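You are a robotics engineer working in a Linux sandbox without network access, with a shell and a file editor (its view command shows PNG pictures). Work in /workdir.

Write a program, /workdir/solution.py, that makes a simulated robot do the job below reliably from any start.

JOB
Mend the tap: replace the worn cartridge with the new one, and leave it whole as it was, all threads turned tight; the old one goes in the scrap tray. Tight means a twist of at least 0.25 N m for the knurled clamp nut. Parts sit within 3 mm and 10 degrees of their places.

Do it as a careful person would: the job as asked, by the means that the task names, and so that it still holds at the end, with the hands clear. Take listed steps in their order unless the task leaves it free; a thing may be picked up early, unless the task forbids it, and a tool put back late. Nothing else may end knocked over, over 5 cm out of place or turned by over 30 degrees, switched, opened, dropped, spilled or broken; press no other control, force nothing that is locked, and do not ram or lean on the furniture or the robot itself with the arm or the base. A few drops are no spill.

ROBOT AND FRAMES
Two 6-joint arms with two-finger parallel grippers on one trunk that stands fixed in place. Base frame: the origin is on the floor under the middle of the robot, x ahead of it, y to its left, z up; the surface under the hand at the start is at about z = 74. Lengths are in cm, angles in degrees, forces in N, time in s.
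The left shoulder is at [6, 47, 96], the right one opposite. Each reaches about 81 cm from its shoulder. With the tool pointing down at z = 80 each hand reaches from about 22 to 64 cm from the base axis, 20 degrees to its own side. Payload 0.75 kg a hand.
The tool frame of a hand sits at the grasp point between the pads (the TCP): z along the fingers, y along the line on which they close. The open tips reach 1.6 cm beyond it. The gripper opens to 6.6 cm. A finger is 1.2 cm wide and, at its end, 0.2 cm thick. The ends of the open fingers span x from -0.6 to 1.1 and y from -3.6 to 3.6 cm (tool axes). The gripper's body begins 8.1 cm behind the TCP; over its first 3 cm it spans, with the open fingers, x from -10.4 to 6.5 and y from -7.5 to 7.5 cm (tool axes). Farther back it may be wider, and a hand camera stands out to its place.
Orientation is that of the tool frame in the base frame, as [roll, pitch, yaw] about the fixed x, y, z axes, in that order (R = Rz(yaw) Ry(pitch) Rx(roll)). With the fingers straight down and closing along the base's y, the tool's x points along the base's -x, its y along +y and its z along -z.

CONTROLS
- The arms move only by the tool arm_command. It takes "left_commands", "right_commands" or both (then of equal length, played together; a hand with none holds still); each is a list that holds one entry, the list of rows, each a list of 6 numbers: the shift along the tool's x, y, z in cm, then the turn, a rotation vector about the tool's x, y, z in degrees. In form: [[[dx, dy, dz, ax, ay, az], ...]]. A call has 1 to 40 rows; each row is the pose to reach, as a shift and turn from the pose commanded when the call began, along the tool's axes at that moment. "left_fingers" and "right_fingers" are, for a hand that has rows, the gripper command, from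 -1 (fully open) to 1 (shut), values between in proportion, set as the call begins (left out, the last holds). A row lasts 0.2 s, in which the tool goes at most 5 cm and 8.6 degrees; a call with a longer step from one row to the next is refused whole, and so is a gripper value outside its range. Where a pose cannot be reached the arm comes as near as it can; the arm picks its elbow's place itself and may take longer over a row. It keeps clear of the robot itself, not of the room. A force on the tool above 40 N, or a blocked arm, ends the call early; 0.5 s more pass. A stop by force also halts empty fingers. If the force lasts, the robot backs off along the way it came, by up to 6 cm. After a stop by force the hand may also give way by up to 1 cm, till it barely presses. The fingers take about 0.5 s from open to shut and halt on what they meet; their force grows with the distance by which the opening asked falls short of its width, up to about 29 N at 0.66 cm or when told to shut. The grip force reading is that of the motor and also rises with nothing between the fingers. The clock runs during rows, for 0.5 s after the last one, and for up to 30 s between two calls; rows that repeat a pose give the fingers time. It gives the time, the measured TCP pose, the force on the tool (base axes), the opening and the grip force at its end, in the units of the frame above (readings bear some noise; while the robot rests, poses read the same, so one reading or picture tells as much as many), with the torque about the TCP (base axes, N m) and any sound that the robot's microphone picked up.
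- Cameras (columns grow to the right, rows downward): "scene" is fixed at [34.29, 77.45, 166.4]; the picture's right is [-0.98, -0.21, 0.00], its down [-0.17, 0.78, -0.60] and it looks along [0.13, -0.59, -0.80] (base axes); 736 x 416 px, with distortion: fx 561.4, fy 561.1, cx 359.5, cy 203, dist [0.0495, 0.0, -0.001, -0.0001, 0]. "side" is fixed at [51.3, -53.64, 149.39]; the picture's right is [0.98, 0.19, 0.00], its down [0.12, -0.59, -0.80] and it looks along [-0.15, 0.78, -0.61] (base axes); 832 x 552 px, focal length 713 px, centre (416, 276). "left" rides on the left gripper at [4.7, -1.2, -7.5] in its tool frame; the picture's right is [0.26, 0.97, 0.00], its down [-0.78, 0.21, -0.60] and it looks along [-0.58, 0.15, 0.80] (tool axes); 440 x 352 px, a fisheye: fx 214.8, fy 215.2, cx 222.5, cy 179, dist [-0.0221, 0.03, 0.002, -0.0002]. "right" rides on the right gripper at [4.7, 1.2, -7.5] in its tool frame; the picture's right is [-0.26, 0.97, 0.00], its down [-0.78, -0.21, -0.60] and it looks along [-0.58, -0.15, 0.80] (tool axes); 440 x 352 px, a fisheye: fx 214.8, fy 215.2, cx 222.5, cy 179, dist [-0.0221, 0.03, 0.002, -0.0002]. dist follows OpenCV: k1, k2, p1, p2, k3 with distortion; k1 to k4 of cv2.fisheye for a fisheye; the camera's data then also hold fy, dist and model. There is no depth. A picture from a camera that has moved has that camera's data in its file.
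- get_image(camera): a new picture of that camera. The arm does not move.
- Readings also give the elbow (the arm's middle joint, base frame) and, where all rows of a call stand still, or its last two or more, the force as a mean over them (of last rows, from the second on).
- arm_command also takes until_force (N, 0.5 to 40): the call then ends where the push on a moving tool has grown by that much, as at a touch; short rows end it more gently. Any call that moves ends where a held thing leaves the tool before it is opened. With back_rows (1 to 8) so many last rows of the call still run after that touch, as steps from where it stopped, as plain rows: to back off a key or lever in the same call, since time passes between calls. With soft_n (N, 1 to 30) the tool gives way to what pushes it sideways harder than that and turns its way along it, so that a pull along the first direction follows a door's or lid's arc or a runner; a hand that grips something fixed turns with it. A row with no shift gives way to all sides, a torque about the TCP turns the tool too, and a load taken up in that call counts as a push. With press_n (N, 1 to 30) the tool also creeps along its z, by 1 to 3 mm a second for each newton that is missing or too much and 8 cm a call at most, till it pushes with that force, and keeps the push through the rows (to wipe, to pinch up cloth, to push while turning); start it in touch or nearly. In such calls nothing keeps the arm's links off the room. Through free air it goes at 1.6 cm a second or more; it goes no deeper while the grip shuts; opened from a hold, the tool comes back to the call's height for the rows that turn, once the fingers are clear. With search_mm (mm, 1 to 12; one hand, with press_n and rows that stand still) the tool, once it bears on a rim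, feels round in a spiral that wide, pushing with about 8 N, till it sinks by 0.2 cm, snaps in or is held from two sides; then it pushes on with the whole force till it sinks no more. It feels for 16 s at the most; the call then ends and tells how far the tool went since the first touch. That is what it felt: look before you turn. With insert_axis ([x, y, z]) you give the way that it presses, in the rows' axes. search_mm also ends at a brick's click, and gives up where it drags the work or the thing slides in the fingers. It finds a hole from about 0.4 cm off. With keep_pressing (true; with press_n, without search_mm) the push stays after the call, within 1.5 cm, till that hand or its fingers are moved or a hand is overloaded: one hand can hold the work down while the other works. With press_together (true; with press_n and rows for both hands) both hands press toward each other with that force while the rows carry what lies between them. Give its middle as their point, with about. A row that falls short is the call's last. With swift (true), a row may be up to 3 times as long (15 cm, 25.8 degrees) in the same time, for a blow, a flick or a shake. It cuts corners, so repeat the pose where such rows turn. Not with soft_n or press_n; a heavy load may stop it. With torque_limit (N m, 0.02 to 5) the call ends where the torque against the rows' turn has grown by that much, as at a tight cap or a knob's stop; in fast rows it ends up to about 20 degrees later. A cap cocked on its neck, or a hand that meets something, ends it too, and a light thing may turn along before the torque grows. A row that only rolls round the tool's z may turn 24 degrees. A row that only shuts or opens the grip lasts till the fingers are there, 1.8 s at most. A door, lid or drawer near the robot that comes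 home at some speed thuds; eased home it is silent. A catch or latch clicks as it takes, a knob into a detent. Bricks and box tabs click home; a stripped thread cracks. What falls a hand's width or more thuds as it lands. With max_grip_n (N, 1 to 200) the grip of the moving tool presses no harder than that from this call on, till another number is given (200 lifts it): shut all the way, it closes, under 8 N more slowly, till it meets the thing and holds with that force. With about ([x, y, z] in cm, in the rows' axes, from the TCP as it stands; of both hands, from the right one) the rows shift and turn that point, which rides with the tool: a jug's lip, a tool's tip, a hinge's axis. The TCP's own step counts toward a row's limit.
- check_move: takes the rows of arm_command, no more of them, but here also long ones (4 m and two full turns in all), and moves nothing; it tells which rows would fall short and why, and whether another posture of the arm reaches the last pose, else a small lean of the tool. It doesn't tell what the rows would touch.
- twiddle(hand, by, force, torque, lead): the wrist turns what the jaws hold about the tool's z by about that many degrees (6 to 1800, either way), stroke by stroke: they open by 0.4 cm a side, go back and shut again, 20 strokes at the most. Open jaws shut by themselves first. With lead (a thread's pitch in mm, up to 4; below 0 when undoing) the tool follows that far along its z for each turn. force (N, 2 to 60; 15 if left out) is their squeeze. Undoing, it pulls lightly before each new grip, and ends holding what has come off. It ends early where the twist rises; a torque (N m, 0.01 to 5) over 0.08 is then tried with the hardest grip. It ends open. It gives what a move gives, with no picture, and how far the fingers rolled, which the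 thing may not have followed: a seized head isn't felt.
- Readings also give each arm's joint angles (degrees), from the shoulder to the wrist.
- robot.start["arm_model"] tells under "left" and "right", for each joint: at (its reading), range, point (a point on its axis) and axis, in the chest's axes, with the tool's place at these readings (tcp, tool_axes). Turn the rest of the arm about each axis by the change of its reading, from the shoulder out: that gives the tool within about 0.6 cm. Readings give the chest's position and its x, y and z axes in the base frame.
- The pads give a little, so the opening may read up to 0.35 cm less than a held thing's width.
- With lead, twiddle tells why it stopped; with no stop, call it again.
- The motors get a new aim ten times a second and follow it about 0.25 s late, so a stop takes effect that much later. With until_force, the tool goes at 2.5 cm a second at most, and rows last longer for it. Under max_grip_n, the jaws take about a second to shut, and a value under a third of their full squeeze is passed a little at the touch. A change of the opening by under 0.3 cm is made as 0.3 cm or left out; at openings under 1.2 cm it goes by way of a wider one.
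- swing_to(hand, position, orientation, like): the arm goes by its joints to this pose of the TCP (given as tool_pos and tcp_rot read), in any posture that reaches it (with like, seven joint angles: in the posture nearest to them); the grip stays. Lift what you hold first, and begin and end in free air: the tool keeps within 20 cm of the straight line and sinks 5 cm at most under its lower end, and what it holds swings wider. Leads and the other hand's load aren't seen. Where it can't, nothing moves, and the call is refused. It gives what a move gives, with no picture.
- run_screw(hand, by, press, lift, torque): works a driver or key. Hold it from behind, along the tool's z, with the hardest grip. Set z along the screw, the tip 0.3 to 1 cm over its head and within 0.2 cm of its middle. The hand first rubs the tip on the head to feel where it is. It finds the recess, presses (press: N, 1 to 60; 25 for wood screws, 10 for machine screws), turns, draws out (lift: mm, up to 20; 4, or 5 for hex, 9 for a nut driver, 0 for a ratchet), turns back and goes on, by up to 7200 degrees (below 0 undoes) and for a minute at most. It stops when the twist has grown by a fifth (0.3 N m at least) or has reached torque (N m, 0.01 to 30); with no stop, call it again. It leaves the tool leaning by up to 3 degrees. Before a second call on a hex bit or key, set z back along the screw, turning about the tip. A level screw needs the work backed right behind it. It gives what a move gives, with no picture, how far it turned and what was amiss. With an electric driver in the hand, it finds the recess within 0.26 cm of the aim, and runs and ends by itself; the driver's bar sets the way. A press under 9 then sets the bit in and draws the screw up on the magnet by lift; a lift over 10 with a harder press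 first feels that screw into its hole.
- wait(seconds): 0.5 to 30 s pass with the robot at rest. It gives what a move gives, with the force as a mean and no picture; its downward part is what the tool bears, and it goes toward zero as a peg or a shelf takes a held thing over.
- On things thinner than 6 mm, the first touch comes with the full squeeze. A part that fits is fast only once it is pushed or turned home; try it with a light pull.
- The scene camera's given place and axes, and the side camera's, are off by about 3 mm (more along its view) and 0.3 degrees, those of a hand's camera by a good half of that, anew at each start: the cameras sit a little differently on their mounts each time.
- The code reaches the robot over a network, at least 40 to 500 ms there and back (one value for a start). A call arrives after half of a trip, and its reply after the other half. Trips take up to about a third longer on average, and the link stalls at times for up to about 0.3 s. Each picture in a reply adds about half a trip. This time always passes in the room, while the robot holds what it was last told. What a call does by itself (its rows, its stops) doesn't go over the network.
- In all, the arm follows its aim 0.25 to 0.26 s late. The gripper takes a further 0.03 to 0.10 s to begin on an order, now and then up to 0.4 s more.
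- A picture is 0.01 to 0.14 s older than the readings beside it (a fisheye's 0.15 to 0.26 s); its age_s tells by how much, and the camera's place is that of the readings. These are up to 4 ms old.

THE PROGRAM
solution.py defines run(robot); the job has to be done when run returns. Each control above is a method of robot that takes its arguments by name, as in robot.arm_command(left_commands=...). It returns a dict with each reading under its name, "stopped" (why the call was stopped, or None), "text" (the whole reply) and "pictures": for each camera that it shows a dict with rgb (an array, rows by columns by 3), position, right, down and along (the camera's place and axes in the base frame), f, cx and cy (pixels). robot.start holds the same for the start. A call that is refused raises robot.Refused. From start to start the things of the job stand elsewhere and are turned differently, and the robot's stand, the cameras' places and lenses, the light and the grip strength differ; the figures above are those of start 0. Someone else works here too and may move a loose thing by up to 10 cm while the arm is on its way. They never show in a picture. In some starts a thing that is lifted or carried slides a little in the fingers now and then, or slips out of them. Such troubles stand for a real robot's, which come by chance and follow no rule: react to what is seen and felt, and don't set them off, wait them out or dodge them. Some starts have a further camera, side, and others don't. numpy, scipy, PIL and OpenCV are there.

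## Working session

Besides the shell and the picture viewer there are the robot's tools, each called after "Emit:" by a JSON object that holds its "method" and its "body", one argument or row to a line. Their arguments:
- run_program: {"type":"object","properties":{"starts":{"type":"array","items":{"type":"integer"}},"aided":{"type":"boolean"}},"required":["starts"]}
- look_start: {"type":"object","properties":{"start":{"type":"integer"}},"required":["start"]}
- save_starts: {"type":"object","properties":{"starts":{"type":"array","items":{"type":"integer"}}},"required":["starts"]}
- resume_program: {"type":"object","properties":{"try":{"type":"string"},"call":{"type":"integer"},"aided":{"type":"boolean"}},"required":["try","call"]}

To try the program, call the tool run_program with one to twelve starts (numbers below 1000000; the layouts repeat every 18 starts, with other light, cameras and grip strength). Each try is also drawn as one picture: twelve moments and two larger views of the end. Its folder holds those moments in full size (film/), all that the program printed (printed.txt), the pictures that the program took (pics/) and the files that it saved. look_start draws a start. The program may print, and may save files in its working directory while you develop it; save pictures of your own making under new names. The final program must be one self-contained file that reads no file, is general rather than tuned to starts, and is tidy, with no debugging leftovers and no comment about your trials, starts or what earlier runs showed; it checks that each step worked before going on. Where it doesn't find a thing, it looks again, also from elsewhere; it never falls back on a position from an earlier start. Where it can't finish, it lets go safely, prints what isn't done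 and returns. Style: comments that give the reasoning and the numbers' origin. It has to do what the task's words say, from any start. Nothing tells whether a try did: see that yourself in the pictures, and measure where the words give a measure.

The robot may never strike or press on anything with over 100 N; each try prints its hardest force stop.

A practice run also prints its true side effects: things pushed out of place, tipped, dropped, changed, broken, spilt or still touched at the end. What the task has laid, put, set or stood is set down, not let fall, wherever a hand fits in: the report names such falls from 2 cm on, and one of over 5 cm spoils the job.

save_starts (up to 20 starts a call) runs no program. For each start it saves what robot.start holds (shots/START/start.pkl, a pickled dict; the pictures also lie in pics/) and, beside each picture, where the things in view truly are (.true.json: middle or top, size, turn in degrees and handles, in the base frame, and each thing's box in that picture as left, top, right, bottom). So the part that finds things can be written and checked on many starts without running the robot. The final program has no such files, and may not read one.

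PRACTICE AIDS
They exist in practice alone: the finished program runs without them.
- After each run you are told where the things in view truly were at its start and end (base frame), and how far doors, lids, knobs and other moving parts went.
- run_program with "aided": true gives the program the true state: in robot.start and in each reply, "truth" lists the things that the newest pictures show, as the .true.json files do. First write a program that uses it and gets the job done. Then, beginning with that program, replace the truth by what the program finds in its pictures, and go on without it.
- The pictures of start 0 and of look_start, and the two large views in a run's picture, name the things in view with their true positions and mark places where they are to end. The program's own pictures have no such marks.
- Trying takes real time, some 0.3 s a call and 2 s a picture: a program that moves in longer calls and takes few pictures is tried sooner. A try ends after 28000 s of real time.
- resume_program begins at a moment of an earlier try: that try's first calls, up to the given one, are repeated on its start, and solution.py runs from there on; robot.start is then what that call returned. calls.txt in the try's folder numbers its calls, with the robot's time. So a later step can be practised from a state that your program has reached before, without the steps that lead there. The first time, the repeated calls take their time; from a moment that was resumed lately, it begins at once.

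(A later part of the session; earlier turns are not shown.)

```bash
cd /workdir && cat src/f_part.py
```

```text
# ---------------------------------------------------------------------------------------------
# The round parts
# ---------------------------------------------------------------------------------------------

GREY = (-0.19, -0.27)
PADS = np.array([0.25, 0, 0.8])     # the middle of the fingers' pads, in the tool's frame


class Part:
    """A round part of the tap.  Its pose (foot, R) is that of its foot, with z along its axis."""

    name = ""
    drums = rims = ()   # its solid, as (radius, bottom, top), and its edges, as (radius, height)
    matt = False        # whether its sides show too; polished ones mirror the wood
    face = None         # a circle (radius, height) on which it shows its tint (red, yellow)
    tint = None
    seat_z = None       # the height of its foot in the whole tap
    entry = None        # how far over its seat it can first catch on something
    sunk = None         # how far over its seat it is past that, and stops at worst in its fit
    tight_fit = False
    grip = None         # the height of the tool point over its foot
    width = None        # the fingers' opening on it
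    squeeze = 200       # newtons; 200 is all that the gripper has
    spans = (0,)        # the points along its x axis that need room on the bench
    aim = None          # the bearing that its x axis has in the tap, where that matters

    def __init__(self):
        self.foot, self.R = None, np.eye(3)

    def on_tap(self):
        return self.foot[2] > BENCH_Z + 8

    def has_fallen(self):
        return self.R[2, 2] < 0.5

    def grasp_point(self, foot, R):
        """The tool point that has the pads' middle on its axis.

        A leaning fingertip reaches lower with its corner, so it is held that much higher.
        """
        return foot + (self.grip - 0.8 + 0.4 * apart(R[:, 2], (0, 0))) * UP - R @ PADS

    def outline(self, view, foot, R, count):
        """Points and tangents (in the part's axes) of the contours that a camera sees."""
        eye, points, tangents = R.T @ (view.p - foot), [], []
        for radius, z in self.rims:
            for angle in np.linspace(0, 360, count, endpoint=False):
                points.append(at_height(radius * heading(angle), z))
                tangents.append(heading(angle + 90))
        for radius, bottom, top in self.drums:
            if self.matt and apart(eye, (0, 0)) > 2 * radius:
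                aside = np.degrees(np.arccos(radius / apart(eye, (0, 0))))
                for z in np.linspace(bottom + 0.3, top - 0.3, count // 8):
                    points += [at_height(radius * heading(bearing(eye) + a), z) for a in (-aside, aside)]
                    tangents += [UP, UP]
        points = np.array(points)
        sight = points[:, None] + unit(eye - points)[:, None] * np.arange(0.1, 8, 0.1)[:, None]
        r, z = np.hypot(sight[..., 0], sight[..., 1]), sight[..., 2]
        hidden = np.any([(r < radius - 0.02) & (z > bottom) & (z < top)
                         for radius, bottom, top in self.drums], axis=(0, 2))
        if foot[2] > BENCH_Z + 8:       # on the tap, what is under the collar's rim is covered
            hidden |= foot[2] + points[:, 2] < COLLAR_Z - 0.5
        return points[~hidden], np.array(tangents)[~hidden]

    def _guesses(self, view, foot, R, slack):
        """The few poses, within the slack, at which the most edges run along the contours.

        They come as (score, foot, R).
        """
        dv, du = np.gradient(blur(np.log(view.rgb.astype(np.float32) + 20), 1.2), axis=(0, 1))
        tensor = np.dstack([(du * du).sum(2), (du * dv).sum(2), (dv * dv).sum(2)])
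        # From 3 % a pixel on, faint edges count almost as much as strong ones.
        tensor = blur(tensor / (tensor[..., :1] + tensor[..., 2:] + 0.03 ** 2), 1.0)
        tensor *= view.shows(view.pixels())[..., None]
        step = max(2.5 * np.linalg.norm(foot + self.grip * R[:, 2] - view.p) / view.focal[0], slack[0] / 60)
        shifts = np.stack(np.meshgrid(*[np.arange(-int(s / step), int(s / step) + 1) * step
                                        for s in slack]), -1).reshape(-1, 3)
        points, tangents = self.outline(view, foot, R, 24)
        places = foot + shifts[:, None] + points @ R.T
        u, v = np.moveaxis(unit(view.project(places + 0.01 * tangents @ R.T) - view.project(places)), 2, 0)
        uu, uv, vv = np.moveaxis(view.sample(tensor, places), 2, 0)
        scores = ((uu - vv) * (v * v - u * u) - 4 * uv * u * v).mean(1)
        guesses = []
        while len(guesses) < 4 and scores.max() > 0:
            best = shifts[scores.argmax()]
            guesses.append((scores.max(), foot + best, R))
            scores[np.linalg.norm(shifts - best, axis=1) < 0.5] = 0
        return guesses

    def _refine(self, view, foot, R, prior, slack):
        """Fit the contours to the edges; gives the share of them that was seen, and the pose."""
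        def pose(x):
            return prior + x[:3], R @ turn([x[3], x[4], 0])

        def off(x):
            at, rotation = pose(x)
            return ((view.project(at + points @ rotation.T) - edges) * normals).sum(1)

        def misfit(x):
            # Neighbouring edges err alike, so each counts little, and far ones hardly at all.
            return np.r_[0.5 * weight * np.arctan(off(x) / 0.7), 2 * x / slack]
        x = np.r_[foot - prior, 0, 0]
        for reach in (4, 3, 2):
            at, rotation = pose(x)
            points, tangents = self.outline(view, at, rotation, 48)
            edges, normals, steep = find_edges(
                view, view.rgb.astype(np.float32), at + points @ rotation.T, tangents @ rotation.T, reach)
            weight = np.clip(steep / 2 - 0.5, 0, 1)     # grain and noise give 1 grey level a pixel
            x = x + least_squares(lambda step: misfit(x + step), np.zeros(5), max_nfev=15).x
        at, rotation = pose(x)
        face = np.array([[at_height(self.face[0] * heading(a), self.face[1]) for a in range(0, 360, 15)]])
        tint = np.median(view.sample(view.tint(), at + face @ rotation.T)[0], axis=0)
        return np.mean(weight * (np.abs(off(x)) < 1)) * (apart(tint, self.tint) < 0.35), at, rotation

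    def fit(self, view, foot, R, aside, height, tilt):
        """How well (0 to 1) the picture shows the part near a pose, and the pose that it shows.

        It may be off by so many cm aside and in height, and by so many degrees of tilt.
        """
        slack = np.array([aside, aside, height, tilt, tilt])
        fits = [self._refine(view, *guess, foot, slack) for _, *guess in self._guesses(view, foot, R, slack[:3])]
        return max(fits, key=lambda found: found[0], default=(0.0, foot, R))


class Lever(Part):
    """Its x axis runs along the blade; the blue dot is on its +y side."""

    name = "lever"
    drums, rims = [(2.1, 0, 2.3), (1.9, 2.3, 2.57)], [(2.1, 2.3), (1.9, 2.57)]
    face, tint = (1.4, 2.57), GREY
    seat_z, entry, sunk, tight_fit = BENCH_Z + 14.9, 1.7, 1.1, True
    grip, width = 2.1, 4.06
    spans = (0, 7)

    def _guesses(self, view, foot, R, slack):
        top = self.drums[-1][2]
        dots = find_dots(view, foot + top * UP, slack[0])
        if dots is None:
            return []
        heights = foot[2] + top + np.arange(-int(slack[2] / 0.4), int(slack[2] / 0.4) + 1) * 0.4
        return [(1, (red + blue) / 2 - top * UP, turn(UP * (bearing(blue - red) - 90)))
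                for red, blue in (view.hit(dots, z) for z in heights)]


class Shroud(Part):
    name = "shroud"
    drums, rims = [(2.75, 0, 3.3), (2.35, 3.3, 3.7)], [(2.75, 3.3), (2.35, 3.7), (1.2, 3.7)]
    face, tint = (1.8, 3.7), GREY
    seat_z, entry, sunk, tight_fit = BENCH_Z + 11.1, 2.9, 1.5, True
    grip, width = 2.5, 5.39


class Nut(Part):
    name = "clamp nut"
    drums, rims = [(2.45, 0, 2.47)], [(2.45, 2.47), (1.19, 2.47)]
    face, tint = (1.8, 2.47), (0.02, 0.49)
    seat_z, entry, sunk = BENCH_Z + 11.5, 2.0, 0.85
    grip, width = 2.2, 4.86
    PITCH, THREAD = 0.15, 0.6       # cm a turn, and cm from tight to free


class Ring(Part):
    name = "pressure ring"
    drums, rims = [(1.9, 0, 0.85)], [(1.9, 0), (1.9, 0.85), (1.16, 0.85)]
    face, tint = (1.5, 0.85), GREY
    seat_z, entry, sunk = BENCH_Z + 12.6, 2.5, 0.35
    grip, width, squeeze = 1.85, 3.68, 15

    def grasp_point(self, foot, R):
        """On the tap the fingertips have to stay over the collar, which is wider than the ring."""
        return super().grasp_point(foot, R) + 0.25 * UP * (foot[2] > BENCH_Z + 8)


class Cartridge(Part):
    """Body, neck and stem; it is held by the neck.  Its x axis points to the lug."""

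    drums, matt = [(1.75, 0, 3.25), (1.06, 3.25, 5.3), (0.43, 5.3, 7.15)], True
    rims = [(1.75, 0.1), (1.75, 3.25), (1.06, 5.3), (0.43, 5.35), (0.43, 7.15)]
    face = (0.75, 5.3)
    seat_z, entry, sunk, tight_fit = BENCH_Z + 9.3, 3.2, 2.6, True
    grip, width = 5.55, 2.06
    LYING_Z = BENCH_Z + 1.75        # the height of its axis when it has fallen over

    def grasp_across(self, fingers, side):
        """The tool's pose on its neck as it lies, with the camera toward its foot (side 1) or stem (-1)."""
        closing = unit(np.cross(side * self.R[:, 2], fingers))
        R = np.c_[np.cross(closing, fingers), closing, fingers]
        return at_height(self.foot + 4.55 * self.R[:, 2], self.LYING_Z + 0.2) - R @ PADS, R

    def outline(self, view, foot, R, count):
        """Seen edge-on, the rims of a lying cartridge would outweigh its sides: space them evenly."""
        if R[2, 2] > 0.5:
            return super().outline(view, foot, R, count)
        points, tangents = super().outline(view, foot, R, 3 * count)
        cell = 12 / count * view.focal[0] / np.linalg.norm(foot - view.p)
        _, kept = np.unique(view.project(foot + points @ R.T) // cell, axis=0, return_index=True)
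        return points[kept], tangents[kept]

    def fit_lying(self, view, near, reach):
        """As fit, for a cartridge that lies on its side within `reach` of a place, any way round."""
        guesses = []
        for axis in map(heading, range(0, 360, 15)):
            guesses += self._guesses(view, at_height(near - 3 * axis, self.LYING_Z), swing(UP, axis), (reach, reach, 0))
        fits = [self._refine(view, foot, R, foot, np.array([1, 1, 0.15, 8, 8]))
                for _, foot, R in sorted(guesses, key=lambda guess: -guess[0])[:8]]
        return max(fits, key=lambda found: found[0], default=(0.0, self.foot, self.R))


class WornCartridge(Cartridge):
    name, tint = "worn cartridge", (-0.03, -0.13)


class NewCartridge(Cartridge):
    name, tint = "new cartridge", (-0.62, -0.82)
    lug_read_at = None              # where it stood when the lug's direction was read


def find_collar(view, near):
    """The middle of the empty seat's brass rim, and the share of its outline that was seen.

    Only its outer edge (radius 2.07), where chrome turns yellow, is free of walls and shadows.
    """
    yellow = view.rgb[..., 0].astype(np.float32) - view.rgb[..., 2]
    outward = np.array([heading(a) for a in range(0, 360, 5)])

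    def rim(xy):
        return at_height(xy, COLLAR_Z) + 2.07 * outward

    def off(xy):
        return ((view.project(rim(xy)) - edges) * normals).sum(1)
    middle = near[:2]
    for reach in (10, 5, 3):
        edges, normals, steep = find_edges(view, yellow, rim(middle), np.cross(UP, outward), reach, signed=True)
        weight = np.clip(steep / 6 - 0.3, 0, 1)
        middle = least_squares(lambda xy: weight * off(xy), middle, loss="cauchy", f_scale=0.5).x
    return at_height(middle, COLLAR_Z), np.mean(weight * (np.abs(off(middle)) < 1))


def find_mark(view, centre, radius, width):
    """The bearing of the bluest stretch, `width` cm long, of a level circle.

    That is the blue lug against the wood, or the notch in the brass collar.  Also gives how many
    times more it stands out than any other stretch.
    """
    image = view.rgb[..., 2].astype(np.float32) - view.rgb[..., 1]
    angles = np.arange(0.0, 360)
    circle = centre + np.array([[r * heading(a) for a in angles] for r in radius + np.array([-0.05, 0, 0.05])])
    profile = view.sample(image, circle).mean(0)
    profile = np.maximum(profile, 0.6 * np.median(profile))     # lit or shaded, yellow is yellow
    span = round(np.degrees(width / radius))
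    profile = profile - median_filter(profile, 3 * span, mode="wrap")
    means = uniform_filter1d(profile, span, mode="wrap")
    off = wrap(angles - means.argmax())
    weight = (np.clip(profile / means.max(), 0.3, 0.7) - 0.3) * (np.abs(off) < 0.8 * span)
    return (wrap(means.argmax() + weight @ off / weight.sum()),
            means.max() / max(means[np.abs(off) > 1.2 * span].max(), 1.0))
```

```bash
cd /workdir && sed -n 1,330p src/h_job.py
```

```text
# ---------------------------------------------------------------------------------------------
# The job
# ---------------------------------------------------------------------------------------------

class Job:
    HOVER = 6.0         # cm over a grasp: the fingertips clear every part, and the camera sees it
    SEEN = 0.5          # the share of a part's contours that counts as seeing it
    MOVED = 11.0        # cm: somebody may move a loose thing by 10

    def __init__(self, robot):
        self.robot, self.bench = robot, Bench()
        self.left, self.right = Hand(robot, "left", self.bench), Hand(robot, "right", self.bench)
        self.scene = View(robot.start["pictures"]["scene"])
        # The hands and their leans, in the order of choice; leaning ahead lengthens the reach.
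        self.ways = [(self.left, 0), (self.left, 15), (self.right, 0), (self.right, 15)]
        self.ways += [(hand, lean) for lean in (25, 33, 42) for hand in (self.left, self.right)]
        self.lever, self.shroud, self.nut, self.ring = Lever(), Shroud(), Nut(), Ring()
        self.worn, self.new = WornCartridge(), NewCartridge()
        self.parts = [self.lever, self.shroud, self.nut, self.ring, self.worn, self.new]
        self.tap = self.tray = None
        self.taken = []     # places on the bench that turned out not to be bare

    # -- finding things -----------------------------------------------------------------------

    def overview(self):
        """A new picture of the fixed camera, in the map's frame, with the arms out of the way."""
        for hand in (self.right, self.left):
            hand.park()
        picture = self.robot.get_image(camera="scene")["pictures"]["scene"]
        return View(picture).placed(self.scene.p, self.scene.R)

    def survey(self):
        """Map the bench, and measure the tap's axis and the direction of its lever."""
        hand, views = self.left, [self.overview(), self.scene]
        block = next((b for b in map(find_block, views) if b is not None), None)
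        if block is None:
            raise Trouble("the tap was not found")
        self.bench.hidden = np.array([[*block[:2], z, 4.0] for z in (79, 83, 87, 91)])
        for view in views:
            self.bench.add(view)
        top, sights = at_height(block, LEVER_TOP), []
        for yaw, z in ((0, 97), (0, 95), (90, 95), (-90, 95), (-170, 95)):
            hand.travel(at_height(top, z), tool_rot(yaw))
            view = hand.look(learn=True)
            dots = find_dots(view, top, 4 if z > 95 else 1)
            if dots is not None and hand.score > 0.6:
                top = view.hit(dots, LEVER_TOP).mean(0)
                sights.append((view.p, *view.rays(dots)))
        if len(sights) < 3:
            raise Trouble("the tap's lever was not found")
        origins, to_red, to_blue = np.moveaxis(sights, 1, 0)
        red, blue = meet(origins, to_red)[0], meet(origins, to_blue)[0]
        top = (red + blue) / 2
        self.tap, self.lever.aim = at_height(top, BENCH_Z), bearing(blue - red) - 90
        # The fixed camera's distance is known to 1 % only; the tap's height sets the scale.
        self.bench.hidden = np.array([[*top[:2], z, 3.5] for z in (79, 83, 87, 91)])
        self.bench.rescale((LEVER_TOP - BENCH_Z) / (top[2] - BENCH_Z), self.tap)
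        self.scene, hand.matched_at = self.bench.views[0], None
        for part in self.parts[:5]:
            part.foot = at_height(self.tap, part.seat_z)
        self.lever.R = turn(UP * self.lever.aim)
        self.tray = self.scan(find_tray, self.scene, "scrap tray")
        self.new.foot = self.scan(find_blue, self.scene, self.new.name)

    def lookouts(self, centre):
        """Pictures from travelling height, round a place; each with the middle of what it shows."""
        for offset in ((0, 0), (-12, 0), (0, -14), (0, 14), (12, 0), (-12, -14), (-12, 14), (12, -14), (12, 14)):
            place = at_height(centre[:2] + offset, Hand.TRAVEL_Z)
            hand = min((self.left, self.right), key=lambda h: apart(h.shoulder, place) + 8 * (h is self.right))
            R = tool_rot(hand.azimuth(place))
            place = hand.overhead(at_height((max(place[0], 28), place[1]), 0), R)
            self.use(hand).travel(place, R)
            yield hand.look(), at_height(place + 4 * heading(hand.azimuth(place)), BENCH_Z)

    def scan(self, finder, view, name):
        """Find a coloured thing in the fixed camera's picture, or else with the hands' cameras."""
        middle = np.array([48.0, 0.0, BENCH_Z])
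        views = itertools.chain([view], (seen for seen, _ in self.lookouts(middle)))
        for place in (finder(view, middle, 32) for view in views):
            if place is not None:
                return place
        raise Trouble(f"the {name} was not found")

    def follow_tray(self, view):
        """Note where the tray is now, for somebody may have moved it."""
        tray = find_tray(view, self.tray, self.MOVED)
        self.tray = self.scan(find_tray, self.overview(), "scrap tray") if tray is None else tray

    def stands(self, view, part, near, reach, floor=0.0):
        """Whether a picture shows the part standing near a place; if so, its pose is noted."""
        seen, foot, R = part.fit(view, at_height(near, BENCH_Z + floor), upright(part.R), reach, 0.15, 1.5)
        # Seen aslant, a cartridge that lies is much like one that stands.
        if isinstance(part, Cartridge) and seen < 0.7 and self.lies(view, part, near, reach + 3, max(seen, 0.65)):
            raise Mishap(f"the {part.name} has fallen over")
        # The parts are much alike, and two cannot stand in one place.
        if seen <= self.SEEN or any(apart(foot, other.foot) < 3 and not other.on_tap()
                                    for other in self.parts if other is not part):
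            return False
        part.foot, part.R = foot, upright(R)
        return True

    @staticmethod
    def lies(view, part, near, reach, least):
        """Whether a picture shows a cartridge on its side this well; if so, its pose is noted."""
        seen, foot, R = part.fit_lying(view, near, reach)
        if seen > least:
            part.foot, part.R = foot, R
        return seen > least

    def sits(self, view, part):
        """Whether a picture shows the part on the tap; if so, its pose is noted."""
        seen, foot, R = part.fit(view, at_height(self.tap, part.foot[2]), upright(part.R), 0.2, 1.2, 2)
        if seen > self.SEEN:
            part.foot, part.R = foot, upright(R)
        return seen > self.SEEN

    def seek(self, part):
        """Find a part that is not where it was."""
        for view, middle in self.lookouts(part.foot):
            if self.stands(view, part, middle, self.MOVED):
                return
        raise Trouble(f"the {part.name} was not found")

    def look_down_on(self, place, z, wrists=(0, 90, 160)):
        """A picture with the left camera, which is 4.8 cm off the tool's axis, over a place."""
        hand = self.use(self.left)
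        for wrist in wrists:
            R = tool_rot(hand.azimuth(place) + wrist)
            p = at_height(place - 0.85 * R @ hand.mount, z)
            if hand.reaches(p, R):
                break
        hand.travel(p, R)
        return hand.look()

    def read_notch(self):
        """Measure the direction of the gap in the empty seat's brass rim."""
        for wrists in ((0, 90, 160), (-90, -160), (160,)):      # the chrome mirrors other things
            view = self.look_down_on(self.tap, 92, wrists)
            middle, seen = find_collar(view, self.tap)
            notch, clarity = find_mark(view, middle, 1.94, 0.9)
            if seen > self.SEEN and clarity > 4:
                self.new.aim = notch
                return
        raise Trouble("the notch for the cartridge's lug was not found")

    def read_lug(self):
        """Measure the direction of the new cartridge's lug, which stands out seen from above."""
        new = self.new
        for _ in range(4):
            view = self.look_down_on(new.foot, BENCH_Z + 9.5)
            if not (self.stands(view, new, new.foot, 1.5) or self.stands(view, new, new.foot, self.MOVED)):
                self.seek(new)
            elif apart(view.p, new.foot) < 1.8:
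                lug, clarity = find_mark(view, new.foot + 3.2 * UP, 1.92, 0.75)
                if clarity > 5:
                    new.R, new.lug_read_at = turn(UP * lug), new.foot
                    return
        raise Trouble("the new cartridge's lug was not found")

    # -- choosing hands and places ------------------------------------------------------------

    def use(self, hand):
        """Get the other arm out of this one's way."""
        (self.right if hand is self.left else self.left).park()
        return hand

    def is_clear(self, hand, part, p, R):
        """Whether a hand reaches a grasp, with the gripper's body clear of what stands round it."""
        # The collar's rim, the spout (rising to 12.3 cm at 16 from the axis), a cartridge's top.
        points = [at_height(self.tap + 2.75 * heading(a), COLLAR_Z) for a in range(0, 360, 45)]
        points += [self.tap + d * heading(self.lever.aim) + (7.5 + 0.3 * d) * UP for d in range(4, 19, 2)]
        points += [other.foot + 7.3 * UP for other in (self.worn, self.new) if other is not part]
        q = (np.array(points) - p) @ R
        gaps = np.maximum(0, np.c_[np.abs(q[:, 0] + 1.95) - 8.45, np.abs(q[:, 1]) - 7.5, q[:, 2] + 8.1])
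        return hand.reaches(p + self.HOVER * UP, R) and np.linalg.norm(gaps, axis=1).min() > 0.8

    def serves(self, hand, lean, part, place):
        """Whether a hand that leans so far can take a part that stands here."""
        R = tool_rot(hand.facing(place, lean), lean)
        return self.is_clear(hand, part, part.grasp_point(at_height(place, BENCH_Z), R), R)

    def way(self, part, *places):
        """The hand and the lean that serve all these places: the left, upright, if it can."""
        for hand, lean in self.ways:
            if all(self.serves(hand, lean, part, place) for place in places):
                return hand, lean
        raise Trouble(f"the {part.name} is, or has to go, out of reach")

    def has_room(self, part, place, radius):
        """Whether the bench is bare round a place, and stays well clear of the other things."""
        others = [other.foot + span * other.R[:, 0] for other in self.parts if other is not part
                  for span in other.spans if not other.on_tap()] + self.taken
        return (apart(place, self.tray) > radius + 7 and all(apart(place, other) > radius + 4.5 for other in others)
                and self.bench.is_bare(place, radius))

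    def free_spots(self, part, near, *ways):
        """The bare places, the nearest first, that the left hand, upright, and these ways serve."""
        places = [np.array([x, y, BENCH_Z]) for x in range(28, 60, 2) for y in range(-12, 64, 2)]
        for place in sorted(places, key=lambda place: apart(place, near)):
            # The gripper's body stands out by 12.8 cm, the tap's by 2.75.
            if (apart(place, self.tap) > 16 and apart(place, self.left.shoulder) < 54
                    and all(self.serves(*way, part, place) for way in ((self.left, 0), *ways))
                    and all(self.has_room(part, place + span * heading(0), 5) for span in part.spans)):
                yield place
        raise Trouble(f"there is no room for the {part.name}")

    # -- taking and putting down --------------------------------------------------------------

    def grip(self, hand, part, R, lean=0):
        """Come down on a part from just over it, and shut the fingers."""
        if not hand.descend(part.grasp_point(part.foot, R), R):
            hand.relax()
            raise Mishap(f"something was in the way to the {part.name}")
        # Fingers that shut on a part that somebody has just moved would knock it over.
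        if not part.on_tap() and part.fit(hand.look(), part.foot, part.R, 0.3, 0.15, 1.5)[0] < self.SEEN - 0.1:
            raise Mishap(f"the {part.name} is not between the fingers")
        hand.shut(part.squeeze)
        if abs(hand.width - part.width) > 0.3:
            raise Mishap(f"the {part.name} was not gripped")
        # Closing brings the part to the middle between the fingers.
        part.foot = part.foot - hand.R[:, 1] * (hand.R[:, 1] @ (part.foot + part.grip * UP - hand.p))
        hand.lean = lean
        hand.hold(part)

    def yaw_at_tap(self, part):
        """The hand's yaw for pulling a part off or pushing it home.

        Under load the soft arm strays along its reach.  Fingers that close along that line keep
        the part from twisting out of them; only the lever has to be held across its blade.
        """
        return self.lever.aim if part is self.lever else self.left.azimuth(self.tap) + 90

    def draw_off(self, part):
        """Pull the held part up off the tap; a push fit takes up to 25 N."""
        hand = self.left
        for _ in range(4):
            hand.press(30, 2.0, way=UP)
            if hand.load()[0][2] > part.seat_z + part.entry + 0.3:
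                return True
        return False

    def approach_on_tap(self, part):
        """Bring the open hand over a part on the tap, and see that it is there."""
        hand, R = self.use(self.left), tool_rot(self.yaw_at_tap(part))
        for height in (4.0, 6.0):
            hand.travel(part.grasp_point(part.foot, R) + height * UP, R)
            if self.sits(hand.look(), part):
                return R
        raise Trouble(f"the {part.name} is not on the tap")

    def take_off(self, part):
        """Take a part off the tap, and keep it in the left hand."""
        R = self.approach_on_tap(part)
        # These two sit true on the axis, and are seen from the pose that will put the parts back.
        if part in (self.shroud, self.nut) and self.new.aim is None:
            self.tap = at_height(0.3 * self.tap + 0.7 * part.foot, BENCH_Z)
        if part is self.nut:
            return self.unscrew()
        part.foot = at_height(self.tap, part.seat_z if part.foot[2] < part.seat_z + 0.45 else part.foot[2])
        self.grip(self.left, part, R)
        if not self.draw_off(part):
            raise Mishap(f"the {part.name} does not come off")

    def grip_for(self, part, *places):
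        """The hand, lean and yaw for picking a part up to take it to these places."""
        hand, lean = self.way(part, part.foot, *places)
        azimuth = hand.facing(part.foot, lean)
        if (hand, lean) != (self.left, 0) or part.aim is None:
            return hand, lean, azimuth
        if part is self.new and (part.lug_read_at is None or apart(part.lug_read_at, part.foot) > 0.8):
            self.read_lug()
        # As the hand will stand at the tap, so far as the wrist turns (175 degrees either way).
        yaw = bearing(part.R[:, 0]) - part.aim + self.yaw_at_tap(part)
        return hand, lean, azimuth + np.clip(wrap(yaw - azimuth), -165, 165)

    def pick_up(self, part, *places):
        """Pick a part up from the bench.  It is looked at first, for it may have been moved."""
        if part.has_fallen():
            self.stand_up(part)
        for _ in range(6):
            hand, lean, yaw = self.grip_for(part, *places)
            R, was = tool_rot(yaw, lean), (part.foot, part.R)
            self.use(hand).travel(part.grasp_point(part.foot, R) + self.HOVER * UP, R)
            view = hand.look()
            if not (self.stands(view, part, part.foot, 2) or self.stands(view, part, part.foot, self.MOVED)):
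                self.seek(part)
            elif (apart(part.foot, was[0]) < (0.8 if part is self.new and lean == 0 else 2)
                  and angle_between(part.R[:, 0], was[1][:, 0]) < 8):
                self.grip(hand, part, R, lean)
                hand.lift(hand.p[2] + 4)
                return hand
        raise Trouble(f"the {part.name} could not be picked up")

    def carry(self, hand, foot, yaw):
        """Bring the held part upright to a place, and look how it sits in the fingers there."""
        part = hand.part
        hand.travel(*hand.carrying_to(foot, yaw))
        view = hand.look()
        # The pose noted at the grasp is good to 2 mm; only a clearly better fit shows a slide.
        kept, slid = part.fit(view, *hand.load(), 0.25, 0.3, 1.5), part.fit(view, *hand.load(), 1.0, 1.5, 6)
        seen, part.foot, part.R = slid if slid[0] > kept[0] + 0.1 else kept
        if seen < self.SEEN - 0.1:
            part.foot, part.R = hand.load()
        hand.hold(part)
        return view

    def lower(self, hand, z):
        """Lower the held part till it bears, which should be with its foot at this height."""
        for _ in range(3):
            before = hand.p[2]
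            hand.press(3, 3.2)
            if hand.load()[0][2] < z + 0.25 or hand.p[2] > before - 0.1:
                break
        hand.part.foot, hand.part.R = hand.load()

    def set_down(self, hand, place, yaw, floor=0.0):
        """Lower the held part onto a place, let go, and see that it stands."""
        part = hand.part
        hand.move(*hand.carrying_to(at_height(place, BENCH_Z + floor + 1.8), yaw))
        self.lower(hand, BENCH_Z + floor)
        if part.foot[2] > BENCH_Z + floor + 1.0:
            self.taken.append(place)
            raise Mishap(f"something was in the way of the {part.name}")
        hand.open()
        hand.lift(hand.p[2] + self.HOVER)
        view = hand.look()
        if not self.stands(view, part, part.foot, 2, floor):
            raise Mishap(f"the {part.name} does not stand where it was put")
```

```bash
cd /workdir && sed -n 331,640p src/h_job.py
```

```text
        return view

    def stand_aside(self, hand, near, *ways):
        """Stand the held part on a bare place of the bench."""
        part = hand.part
        for _ in range(4):
            place = next(self.free_spots(part, near, (hand, hand.lean), *ways))
            yaw = hand.yaw_for(0) if part is self.lever and not hand.lean else hand.facing(place, hand.lean)
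            # From 3 cm beyond it, the camera sees the place past the held part.
            view = self.carry(hand, hand.overhead(place + 3 * heading(yaw), tool_rot(yaw, hand.lean))
                              - part.grip * UP, yaw)
            if not self.bench.shows_taken(view, place, 3):
                return self.set_down(hand, place, yaw)
            self.taken.append(place)
        raise Trouble(f"there is no room for the {part.name}")

    def put_on(self, part):
        """Lower the held part onto the tap and push it home, feeling for the way in if it catches."""
        hand = self.left

        def pose(over_seat):
            yaw = self.yaw_at_tap(part) if part.aim is None else hand.yaw_for(part.aim)
            return hand.carrying_to(at_height(self.tap, part.seat_z + over_seat), yaw), yaw

        def over_seat():
            return hand.load()[0][2] - part.seat_z
        self.carry(hand, at_height(self.tap, part.seat_z + part.entry + 4), pose(0)[1])
        # On a steady way down the joints' friction is steady too, and the corrections settle.
        for above in (2.6, 1.8, 1.1, 0.7, 0.5, 0.35, 0.2):
            hand.correct(*pose(part.entry + above)[0])
            if above < 1 and apart(hand.load()[0], self.tap) < 0.08:
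                break
        hand.press(4, 0.8 + part.entry / 1.6)
        if over_seat() > part.sunk:
            hand.press(7, 0.4, search_mm=4)
        if over_seat() > part.sunk:
            raise Mishap(f"the {part.name} did not find its way in")
        # Push fits take up to 25 N.  A push that is not straight jams, so the hand gives way sideways.
        # At 30 N the arm bends by 0.2 cm, so a part that is home reads that much under its seat.
        if part.tight_fit:
            hand.press(15, 2.0, soft_n=3)
            for _ in range(3):
                before = over_seat()
                hand.press(30, 2.6, soft_n=3)
                if over_seat() < -0.3 or before - 0.15 < over_seat() < 0.2:
                    break
            if over_seat() > 0.4:
                raise Mishap(f"the {part.name} does not go home")
        part.foot, part.R = hand.load()
        hand.open()

    def check_seat(self, part, most):
        """Back off, and see that the part sits at most so far over its seat, the right way round."""
        hand = self.left
        hand.lift(hand.p[2] + 4.5)
        if not (self.sits(hand.look(), part) and part.foot[2] < part.seat_z + most
                and (part is not self.lever or abs(wrap(bearing(part.R[:, 0]) - part.aim)) < 7)):
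            raise Mishap(f"the {part.name} does not sit right")

    # -- a cartridge that has fallen over ------------------------------------------------------

    def take_lying(self, hand, part, fingers, side):
        """Grip a lying cartridge across its neck, and lift it."""
        for reach in (self.MOVED, 2):
            p, R = part.grasp_across(fingers, side)
            self.use(hand).travel(p + self.HOVER * UP, R)
            if not self.lies(hand.look(), part, part.foot + 3 * part.R[:, 2], reach, 0.6):
                self.seek(part)
                raise Mishap(f"the {part.name} has moved")
        hand.open(4.4)      # wide open, the lower of two leaning fingers would meet the bench
        if not hand.descend(*part.grasp_across(fingers, side)):
            hand.relax()
            raise Mishap(f"something was in the way to the {part.name}")
        hand.shut()
        if not 1.7 < hand.width < 4:        # neck or body
            raise Mishap(f"the {part.name} was not gripped")
        hand.hold(part)
        hand.lift(hand.p[2] + 4)

    def stand_up(self, part):
        """Stand a fallen cartridge on its foot again.

        So near the bench the hand cannot turn from upright to level, but it can from 35 degrees
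        one way to 55 the other.  For that the cartridge is first laid where the gripper's body has
        room behind it, pointing 45 degrees off the arm's line, clear of the wrist's dead point.
        """
        for hand, lean in self.ways:
            fingers = tool_rot(hand.facing(part.foot, lean), lean)[:, 2]
            side = 1 if heading(hand.azimuth(part.foot)) @ part.R[:, 2] > 0 else -1
            if self.is_clear(hand, part, *part.grasp_across(fingers, side)):
                break
        else:
            raise Trouble(f"the {part.name} lies out of reach")
        self.take_lying(hand, part, fingers, side)
        hand.lean = 0

        def laying(place, yaw):
            foot = at_height(place + 4.55 * heading(yaw), part.LYING_Z + 2)
            return hand.carrying_to(foot, yaw + 180 * (side > 0), -heading(yaw))
        place, yaw = next((place, yaw) for place in self.free_spots(part, part.foot)
                          for yaw in hand.azimuth(place) + np.array([-45, 45])
                          if self.is_clear(hand, part, *laying(place, yaw))
                          and self.has_room(part, place - 8 * heading(yaw), 7))
        hand.travel(*laying(place, yaw))
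        self.lower(hand, part.LYING_Z)
        hand.open(4.4)
        hand.lift(hand.p[2] + 4)
        hand.open()
        self.take_lying(hand, part, tool_rot(yaw, 35)[:, 2], 1)
        hand.lean = 55
        hand.travel(*hand.carrying_to(place + 2.5 * UP, yaw))
        self.lower(hand, BENCH_Z)
        part.foot, part.R = at_height(part.foot, BENCH_Z), upright(part.R)
        hand.open()
        hand.lift(hand.p[2] + self.HOVER)

    # -- the nut ------------------------------------------------------------------------------

    def reach_round_nut(self, wrist):
        """Bring the open fingers round the nut, on its axis, with the wrist at one end of its range."""
        hand, nut = self.left, self.nut
        p = at_height(self.tap, nut.foot[2] + nut.grip)
        hand.roll(wrist - hand.wrist)
        hand.look()
        R = tool_rot(hand.azimuth(self.tap) + wrist)
        hand.move(p + 3.5 * UP, R)
        if not hand.descend(p, R):
            raise Mishap("something was in the way to the clamp nut")

    def unscrew(self):
        """Turn the nut in strokes of 320 degrees till it lifts off."""
        hand, nut = self.left, self.nut
        rise = nut.PITCH * 320 / 360
        self.reach_round_nut(-160)
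        for stroke in range(1, 10):
            hand.shut()
            if abs(hand.width - nut.width) > 0.3:
                raise Mishap("the clamp nut was not gripped")
            hand.roll(320, rise)
            if stroke * rise > nut.THREAD:
                nut.foot = at_height(self.tap, nut.seat_z + nut.THREAD)
                hand.lean = 0
                hand.hold(nut)
                hand.press(8, 1.6, way=UP)
                if hand.load()[0][2] > nut.seat_z + nut.THREAD + 0.6 and self.draw_off(nut):
                    return
            hand.open()
            hand.roll(-160 - hand.wrist)
        raise Trouble("the clamp nut does not come off")

    def screw_on(self):
        """Run the nut down with a light grip, which slips at the end; then tighten it by degrees."""
        hand, nut = self.left, self.nut
        self.reach_round_nut(160)
        for _ in range(9):
            hand.shut(15)
            hand.roll(-160 - hand.wrist, -nut.PITCH * 320 / 360, pace=15, torque_limit=0.2)
            if hand.stopped and hand.wrist > -130:
                hand.relax()
                if self.tighten():
                    break
            hand.open()
            hand.roll(160 - hand.wrist)
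        else:
            raise Mishap("the clamp nut does not get tight")
        hand.relax()
        hand.open()

    def tighten(self):
        """Add to the twist till it reads 0.5 N m: the 0.25 asked, the wrist's friction and a margin."""
        hand, start = self.left, self.left.wrist
        hand.shut()
        for _ in range(20):
            if hand.moment[2] > 0.5:
                return True
            if hand.wrist < start - 25:
                break
            # The wrist's twist grows by 0.17 N m for each degree that its command leads.
            hand.roll(-np.clip((0.6 - hand.moment[2]) / 0.17, 1, 3))
        return False

    # -- the steps ----------------------------------------------------------------------------

    def recover(self, part):
        """After a mishap, get the part to stand on the bench or sit on the tap, and know where."""
        self.new.lug_read_at = None
        for hand in (self.left, self.right):
            if hand.part and hand.width > 1:
                if apart(hand.p, self.tap) < 2:
                    self.draw_off(part)
                self.stand_aside(hand, self.tap + [-8, 18, 0])
            elif np.linalg.norm(hand.p - hand.home) > 5:
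                if hand.part:
                    part.foot = hand.load()[0]
                hand.open()
                hand.lift(hand.p[2] + 4)
                if apart(part.foot, self.tap) < 2 and part.on_tap():
                    part.foot = at_height(self.tap, part.seat_z + 0.7)
                else:
                    part.foot = at_height(part.foot, BENCH_Z)

    def persist(self, step, part):
        """Do a step; after a mishap, begin it again from where the part has got to."""
        for attempt in range(8):
            try:
                if attempt:
                    self.recover(part)
                return step(part)
            except Mishap as mishap:
                print(f"{mishap}; trying again")
        raise Trouble(f"the {part.name} could not be handled")

    def remove(self, part):
        if part.on_tap():
            self.take_off(part)
            self.stand_aside(self.left, self.tap + [-8, 18, 0])

    def scrap(self, worn):
        """Take the worn cartridge to the tray, changing the grip on the way if the tray is far."""
        if worn.has_fallen() and apart(worn.foot + 2 * worn.R[:, 2], self.tray) < 4.5:
            return      # it has slipped into the tray, where it may as well lie
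        hand = self.left if worn.on_tap() else None
        if hand:
            self.take_off(worn)
        for _ in range(6):
            hand = hand or self.pick_up(worn, self.tray)
            if not self.serves(hand, hand.lean, worn, self.tray):
                self.stand_aside(hand, (self.tap + self.tray) / 2, self.way(worn, self.tray))
                hand = None
                continue
            yaw, was = hand.facing(self.tray, hand.lean), self.tray
            self.follow_tray(self.carry(hand, at_height(self.tray, BENCH_Z + self.HOVER), yaw))
            if apart(self.tray, was) < 2.5:
                self.follow_tray(self.set_down(hand, self.tray, yaw, floor=0.4))
                if apart(self.tray, worn.foot) < 3.5:       # the tray is 10 cm wide, the cartridge 3.5
                    return
                hand = None
        raise Trouble("the worn cartridge did not get to the tray")

    def fit(self, part):
        """Put a part on the tap; one that the left hand cannot take upright is brought nearer first."""
        if part.on_tap():
            self.remove(part)
        hand = self.pick_up(part)
        while (hand, hand.lean) != (self.left, 0):
            self.stand_aside(hand, (self.tap + part.foot) / 2)
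            hand = self.pick_up(part)
        self.put_on(part)
        if part is self.nut:
            self.check_seat(part, part.sunk)
            self.screw_on()
        self.check_seat(part, 0.5 if part is self.new else 0.3)

    def steps(self):
        """The job, as (what is still to do, how)."""
        yield "finding the tap", self.survey
        for part in (self.lever, self.shroud, self.nut, self.ring):
            yield f"taking off the {part.name}", functools.partial(self.persist, self.remove, part)
        yield "scrapping the worn cartridge", functools.partial(self.persist, self.scrap, self.worn)
        yield "finding the notch", self.read_notch
        for part in (self.new, self.ring, self.nut, self.shroud, self.lever):
            yield f"fitting the {part.name}", functools.partial(self.persist, self.fit, part)

    def leave(self):
        """Put down what a hand still holds, and get the hands clear."""
        for hand in (self.left, self.right):
            if hand.part and not hand.part.has_fallen():
                with contextlib.suppress(Trouble, self.robot.Refused):
                    self.recover(hand.part)
            with contextlib.suppress(Trouble, self.robot.Refused):
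                # What found no proper place is lowered where it is; a press goes 8 cm at most.
                for _ in range(3 if hand.part else 0):
                    hand.press(3, 6.0)
                if hand.width < hand.OPEN - 0.3:
                    hand.open()
                hand.park()


def run(robot):
    job = Job(robot)
    steps = list(job.steps())
    for done, (_, step) in enumerate(steps):
        try:
            step()
        except (Trouble, robot.Refused) as trouble:
            print(f"Stopped: {trouble}.  Not done: {', '.join(name for name, _ in steps[done:])}.")
            break
    else:
        print("The tap is mended, and the worn cartridge is in the scrap tray.")
    job.leave()
```

```bash
cd /workdir && cp -r src dev/src_v5 && cat dev/t34.py dev/data.py dev/t33.py dev/mk.sh dev/hook4.py dev/hook5.py; ls runs | tail -30
```

```text
from data import *
def tl(l,key):
    t=[t for t in l['truth'] if t['name']==KEY[key]][0]; return t
ims=[]
for r,key,idx in (('032_start3','new',(38,39,43,45)),('032_start2','worn',(23,25,31)),('032_start8','worn',(23,27,28)),('032_start12','worn',(24,25,33,34,26))):
    L=load(r); p=NewCartridge() if key=='new' else WornCartridge(); p.foot=np.zeros(3)
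    for i in idx:
        v=view(L[i]); c=at_height(tl(L[i],key)['centre'],74)
        q,f,R=p.fit_lying(v,c,4); im=draw(v,p,f,R); cv2.putText(im,'%s %d %.2f'%(r[9:],i,q),(5,20),0,.7,(255,255,255),2); ims.append(im)
cv2.imwrite('../v/a.png',np.vstack([np.hstack(ims[i:i+5]) for i in (0,5,10)]))
from lib import *
KEY={'ring':'pressure ring','nut':'knurled clamp nut','shroud':'chrome shroud','lever':'tap lever','worn':'worn cartridge','new':'new cartridge'}
def load(r): return pickle.load(open(glob.glob('/workdir/runs/'+r+'*')[0]+'/log.pkl','rb'))
def view(l): return View(l['pic']).placed(l['cp'],l['cR'])
def true_foot(l,k):
    t=[t for t in (l['truth'] or []) if t['name']==KEY[k]]
    if not t: return None,None
    t=t[0]; c=np.array(t['centre'],float); H={'ring':1,'nut':2.6,'shroud':3.7,'lever':2.6}.get(k,7.3)
    if k=='lever': c=c-3.55*heading(t['yaw']+90)
    if k in('new','worn'): c=c-0.15*heading(t['yaw']-90)
    return at_height(c,sum(t['foot_top_z'])/2-H/2),t
def draw(v,part,foot,R,sc=4,half=None,col=(0,255,0)):
    pts,_=part.outline(v,foot,R,48); uv=v.project(foot+pts@R.T); c=(uv.max(0)+uv.min(0))/2; half=int((uv.max(0)-uv.min(0)).max()/2+8)
    sc=180/half; M=np.array([[sc,0,180-sc*c[0]],[0,sc,180-sc*c[1]]])
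    im=cv2.warpAffine(np.ascontiguousarray(v.rgb[...,::-1]),M,(360,360),flags=cv2.INTER_CUBIC)
    for p in uv: cv2.circle(im,tuple(((p-c)*sc+180).round().astype(int)),1,col,-1)
    return im
from data import *
import sys
for r in sys.argv[1:]:
    L=load(r); out=[]
    for i,l in enumerate(L):
        for name,foot,R,aside,h,tilt,q,f,Q in l.get('fits',[])[:1]:
            if 'Cart' in name and foot[2]<76 and aside>1:
                p=globals()[name](); p.foot=foot; v=view(l); t=time.time(); ql,fl,Rl=p.fit_lying(v,foot,aside+3); dt=time.time()-t
                far=p.fit_lying(v,foot,14)[0] if name[0]=='W' else 0
                out.append('%s%d up %.2f ly %.2f far %.2f (%.0fs)'%(name[0],i,q,ql,far,dt))
    print(r,'; '.join(out),flush=True)
#!/bin/bash
# mk.sh extra.py ... : solution.py = src/*.py + extras
cd /workdir/dev; cat ../src/*.py "$@" > ../solution.py; python3 -m py_compile ../solution.py && wc -l ../solution.py


# practice only: push the new cartridge over on purpose, then let the recovery deal with it
def topple(self,part):
    rng=np.random.default_rng(int(self.robot.start['left_tool_pos'][0]*1000))
    hand=self.pick_up(part); foot=hand.load()[0]; yaw=hand.facing(foot,hand.lean)+(rng.uniform(-80,80) if hand.lean==0 else 0)
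    sg=1 if hand is self.left else -1
    hand.move(*hand.carrying_to(at_height(foot,BENCH_Z+5),yaw))
    p,R=hand.p,hand.R; hand.move(p,turn(-sg*52*heading(yaw))@R); self.new.foot=hand.load()[0]; hand.open()
    raise Mishap('test push')
def steps(self):
    yield 'survey', self.survey
    done=[]
    def step(part):
        if not done: done.append(1); topple(self,part)
        hand=self.pick_up(part); self.stand_aside(hand,part.foot)
    yield 'test', functools.partial(self.persist,step,self.new)
Job.steps=steps


# practice only: lose every part once, to exercise the recovery
_pick=Job.pick_up; LOST=set()
def pick_up(self,part,*places):
    hand=_pick(self,part,*places)
    if part.name in LOST: return hand
    LOST.add(part.name); rng=np.random.default_rng(int(self.robot.start['left_tool_pos'][0]*1000)+len(LOST)); foot=hand.load()[0]
    if isinstance(part,Cartridge):
        yaw=hand.facing(foot,hand.lean)+(rng.uniform(-80,80) if hand.lean==0 else 0); sg=1 if hand is self.left else -1
        hand.move(*hand.carrying_to(at_height(foot,BENCH_Z+6),yaw))
        hand.move(hand.p,turn(sg*rng.choice([-1,-1 if hand.lean else 1])*55*heading(yaw))@hand.R); part.foot=hand.load()[0]; hand.open()
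    else:
        hand.lift(BENCH_Z+rng.uniform(10,20)); part.foot=at_height(hand.load()[0],BENCH_Z); hand.part=None
        d=hand.aim_R.T@(heading(rng.uniform(0,360))*1.2+UP*0.5)
        hand._command([np.r_[d*i,0,0,0] for i in (1,2,3,4)],**{hand.side+'_fingers':-1})
    raise Mishap('test loss of '+part.name)
Job.pick_up=pick_up
028_start37
028_start39
028_start40
028_start41
028_start42
028_start43
028_start44
028_start45
029_start0
029_start2
029_start3
029_start5
030_start0
030_start13
030_start14
030_start3
030_start5
030_start8
031_start0
031_start13
031_start14
031_start3
031_start5
031_start8
032_start12
032_start14
032_start2
032_start3
032_start7
032_start8
```

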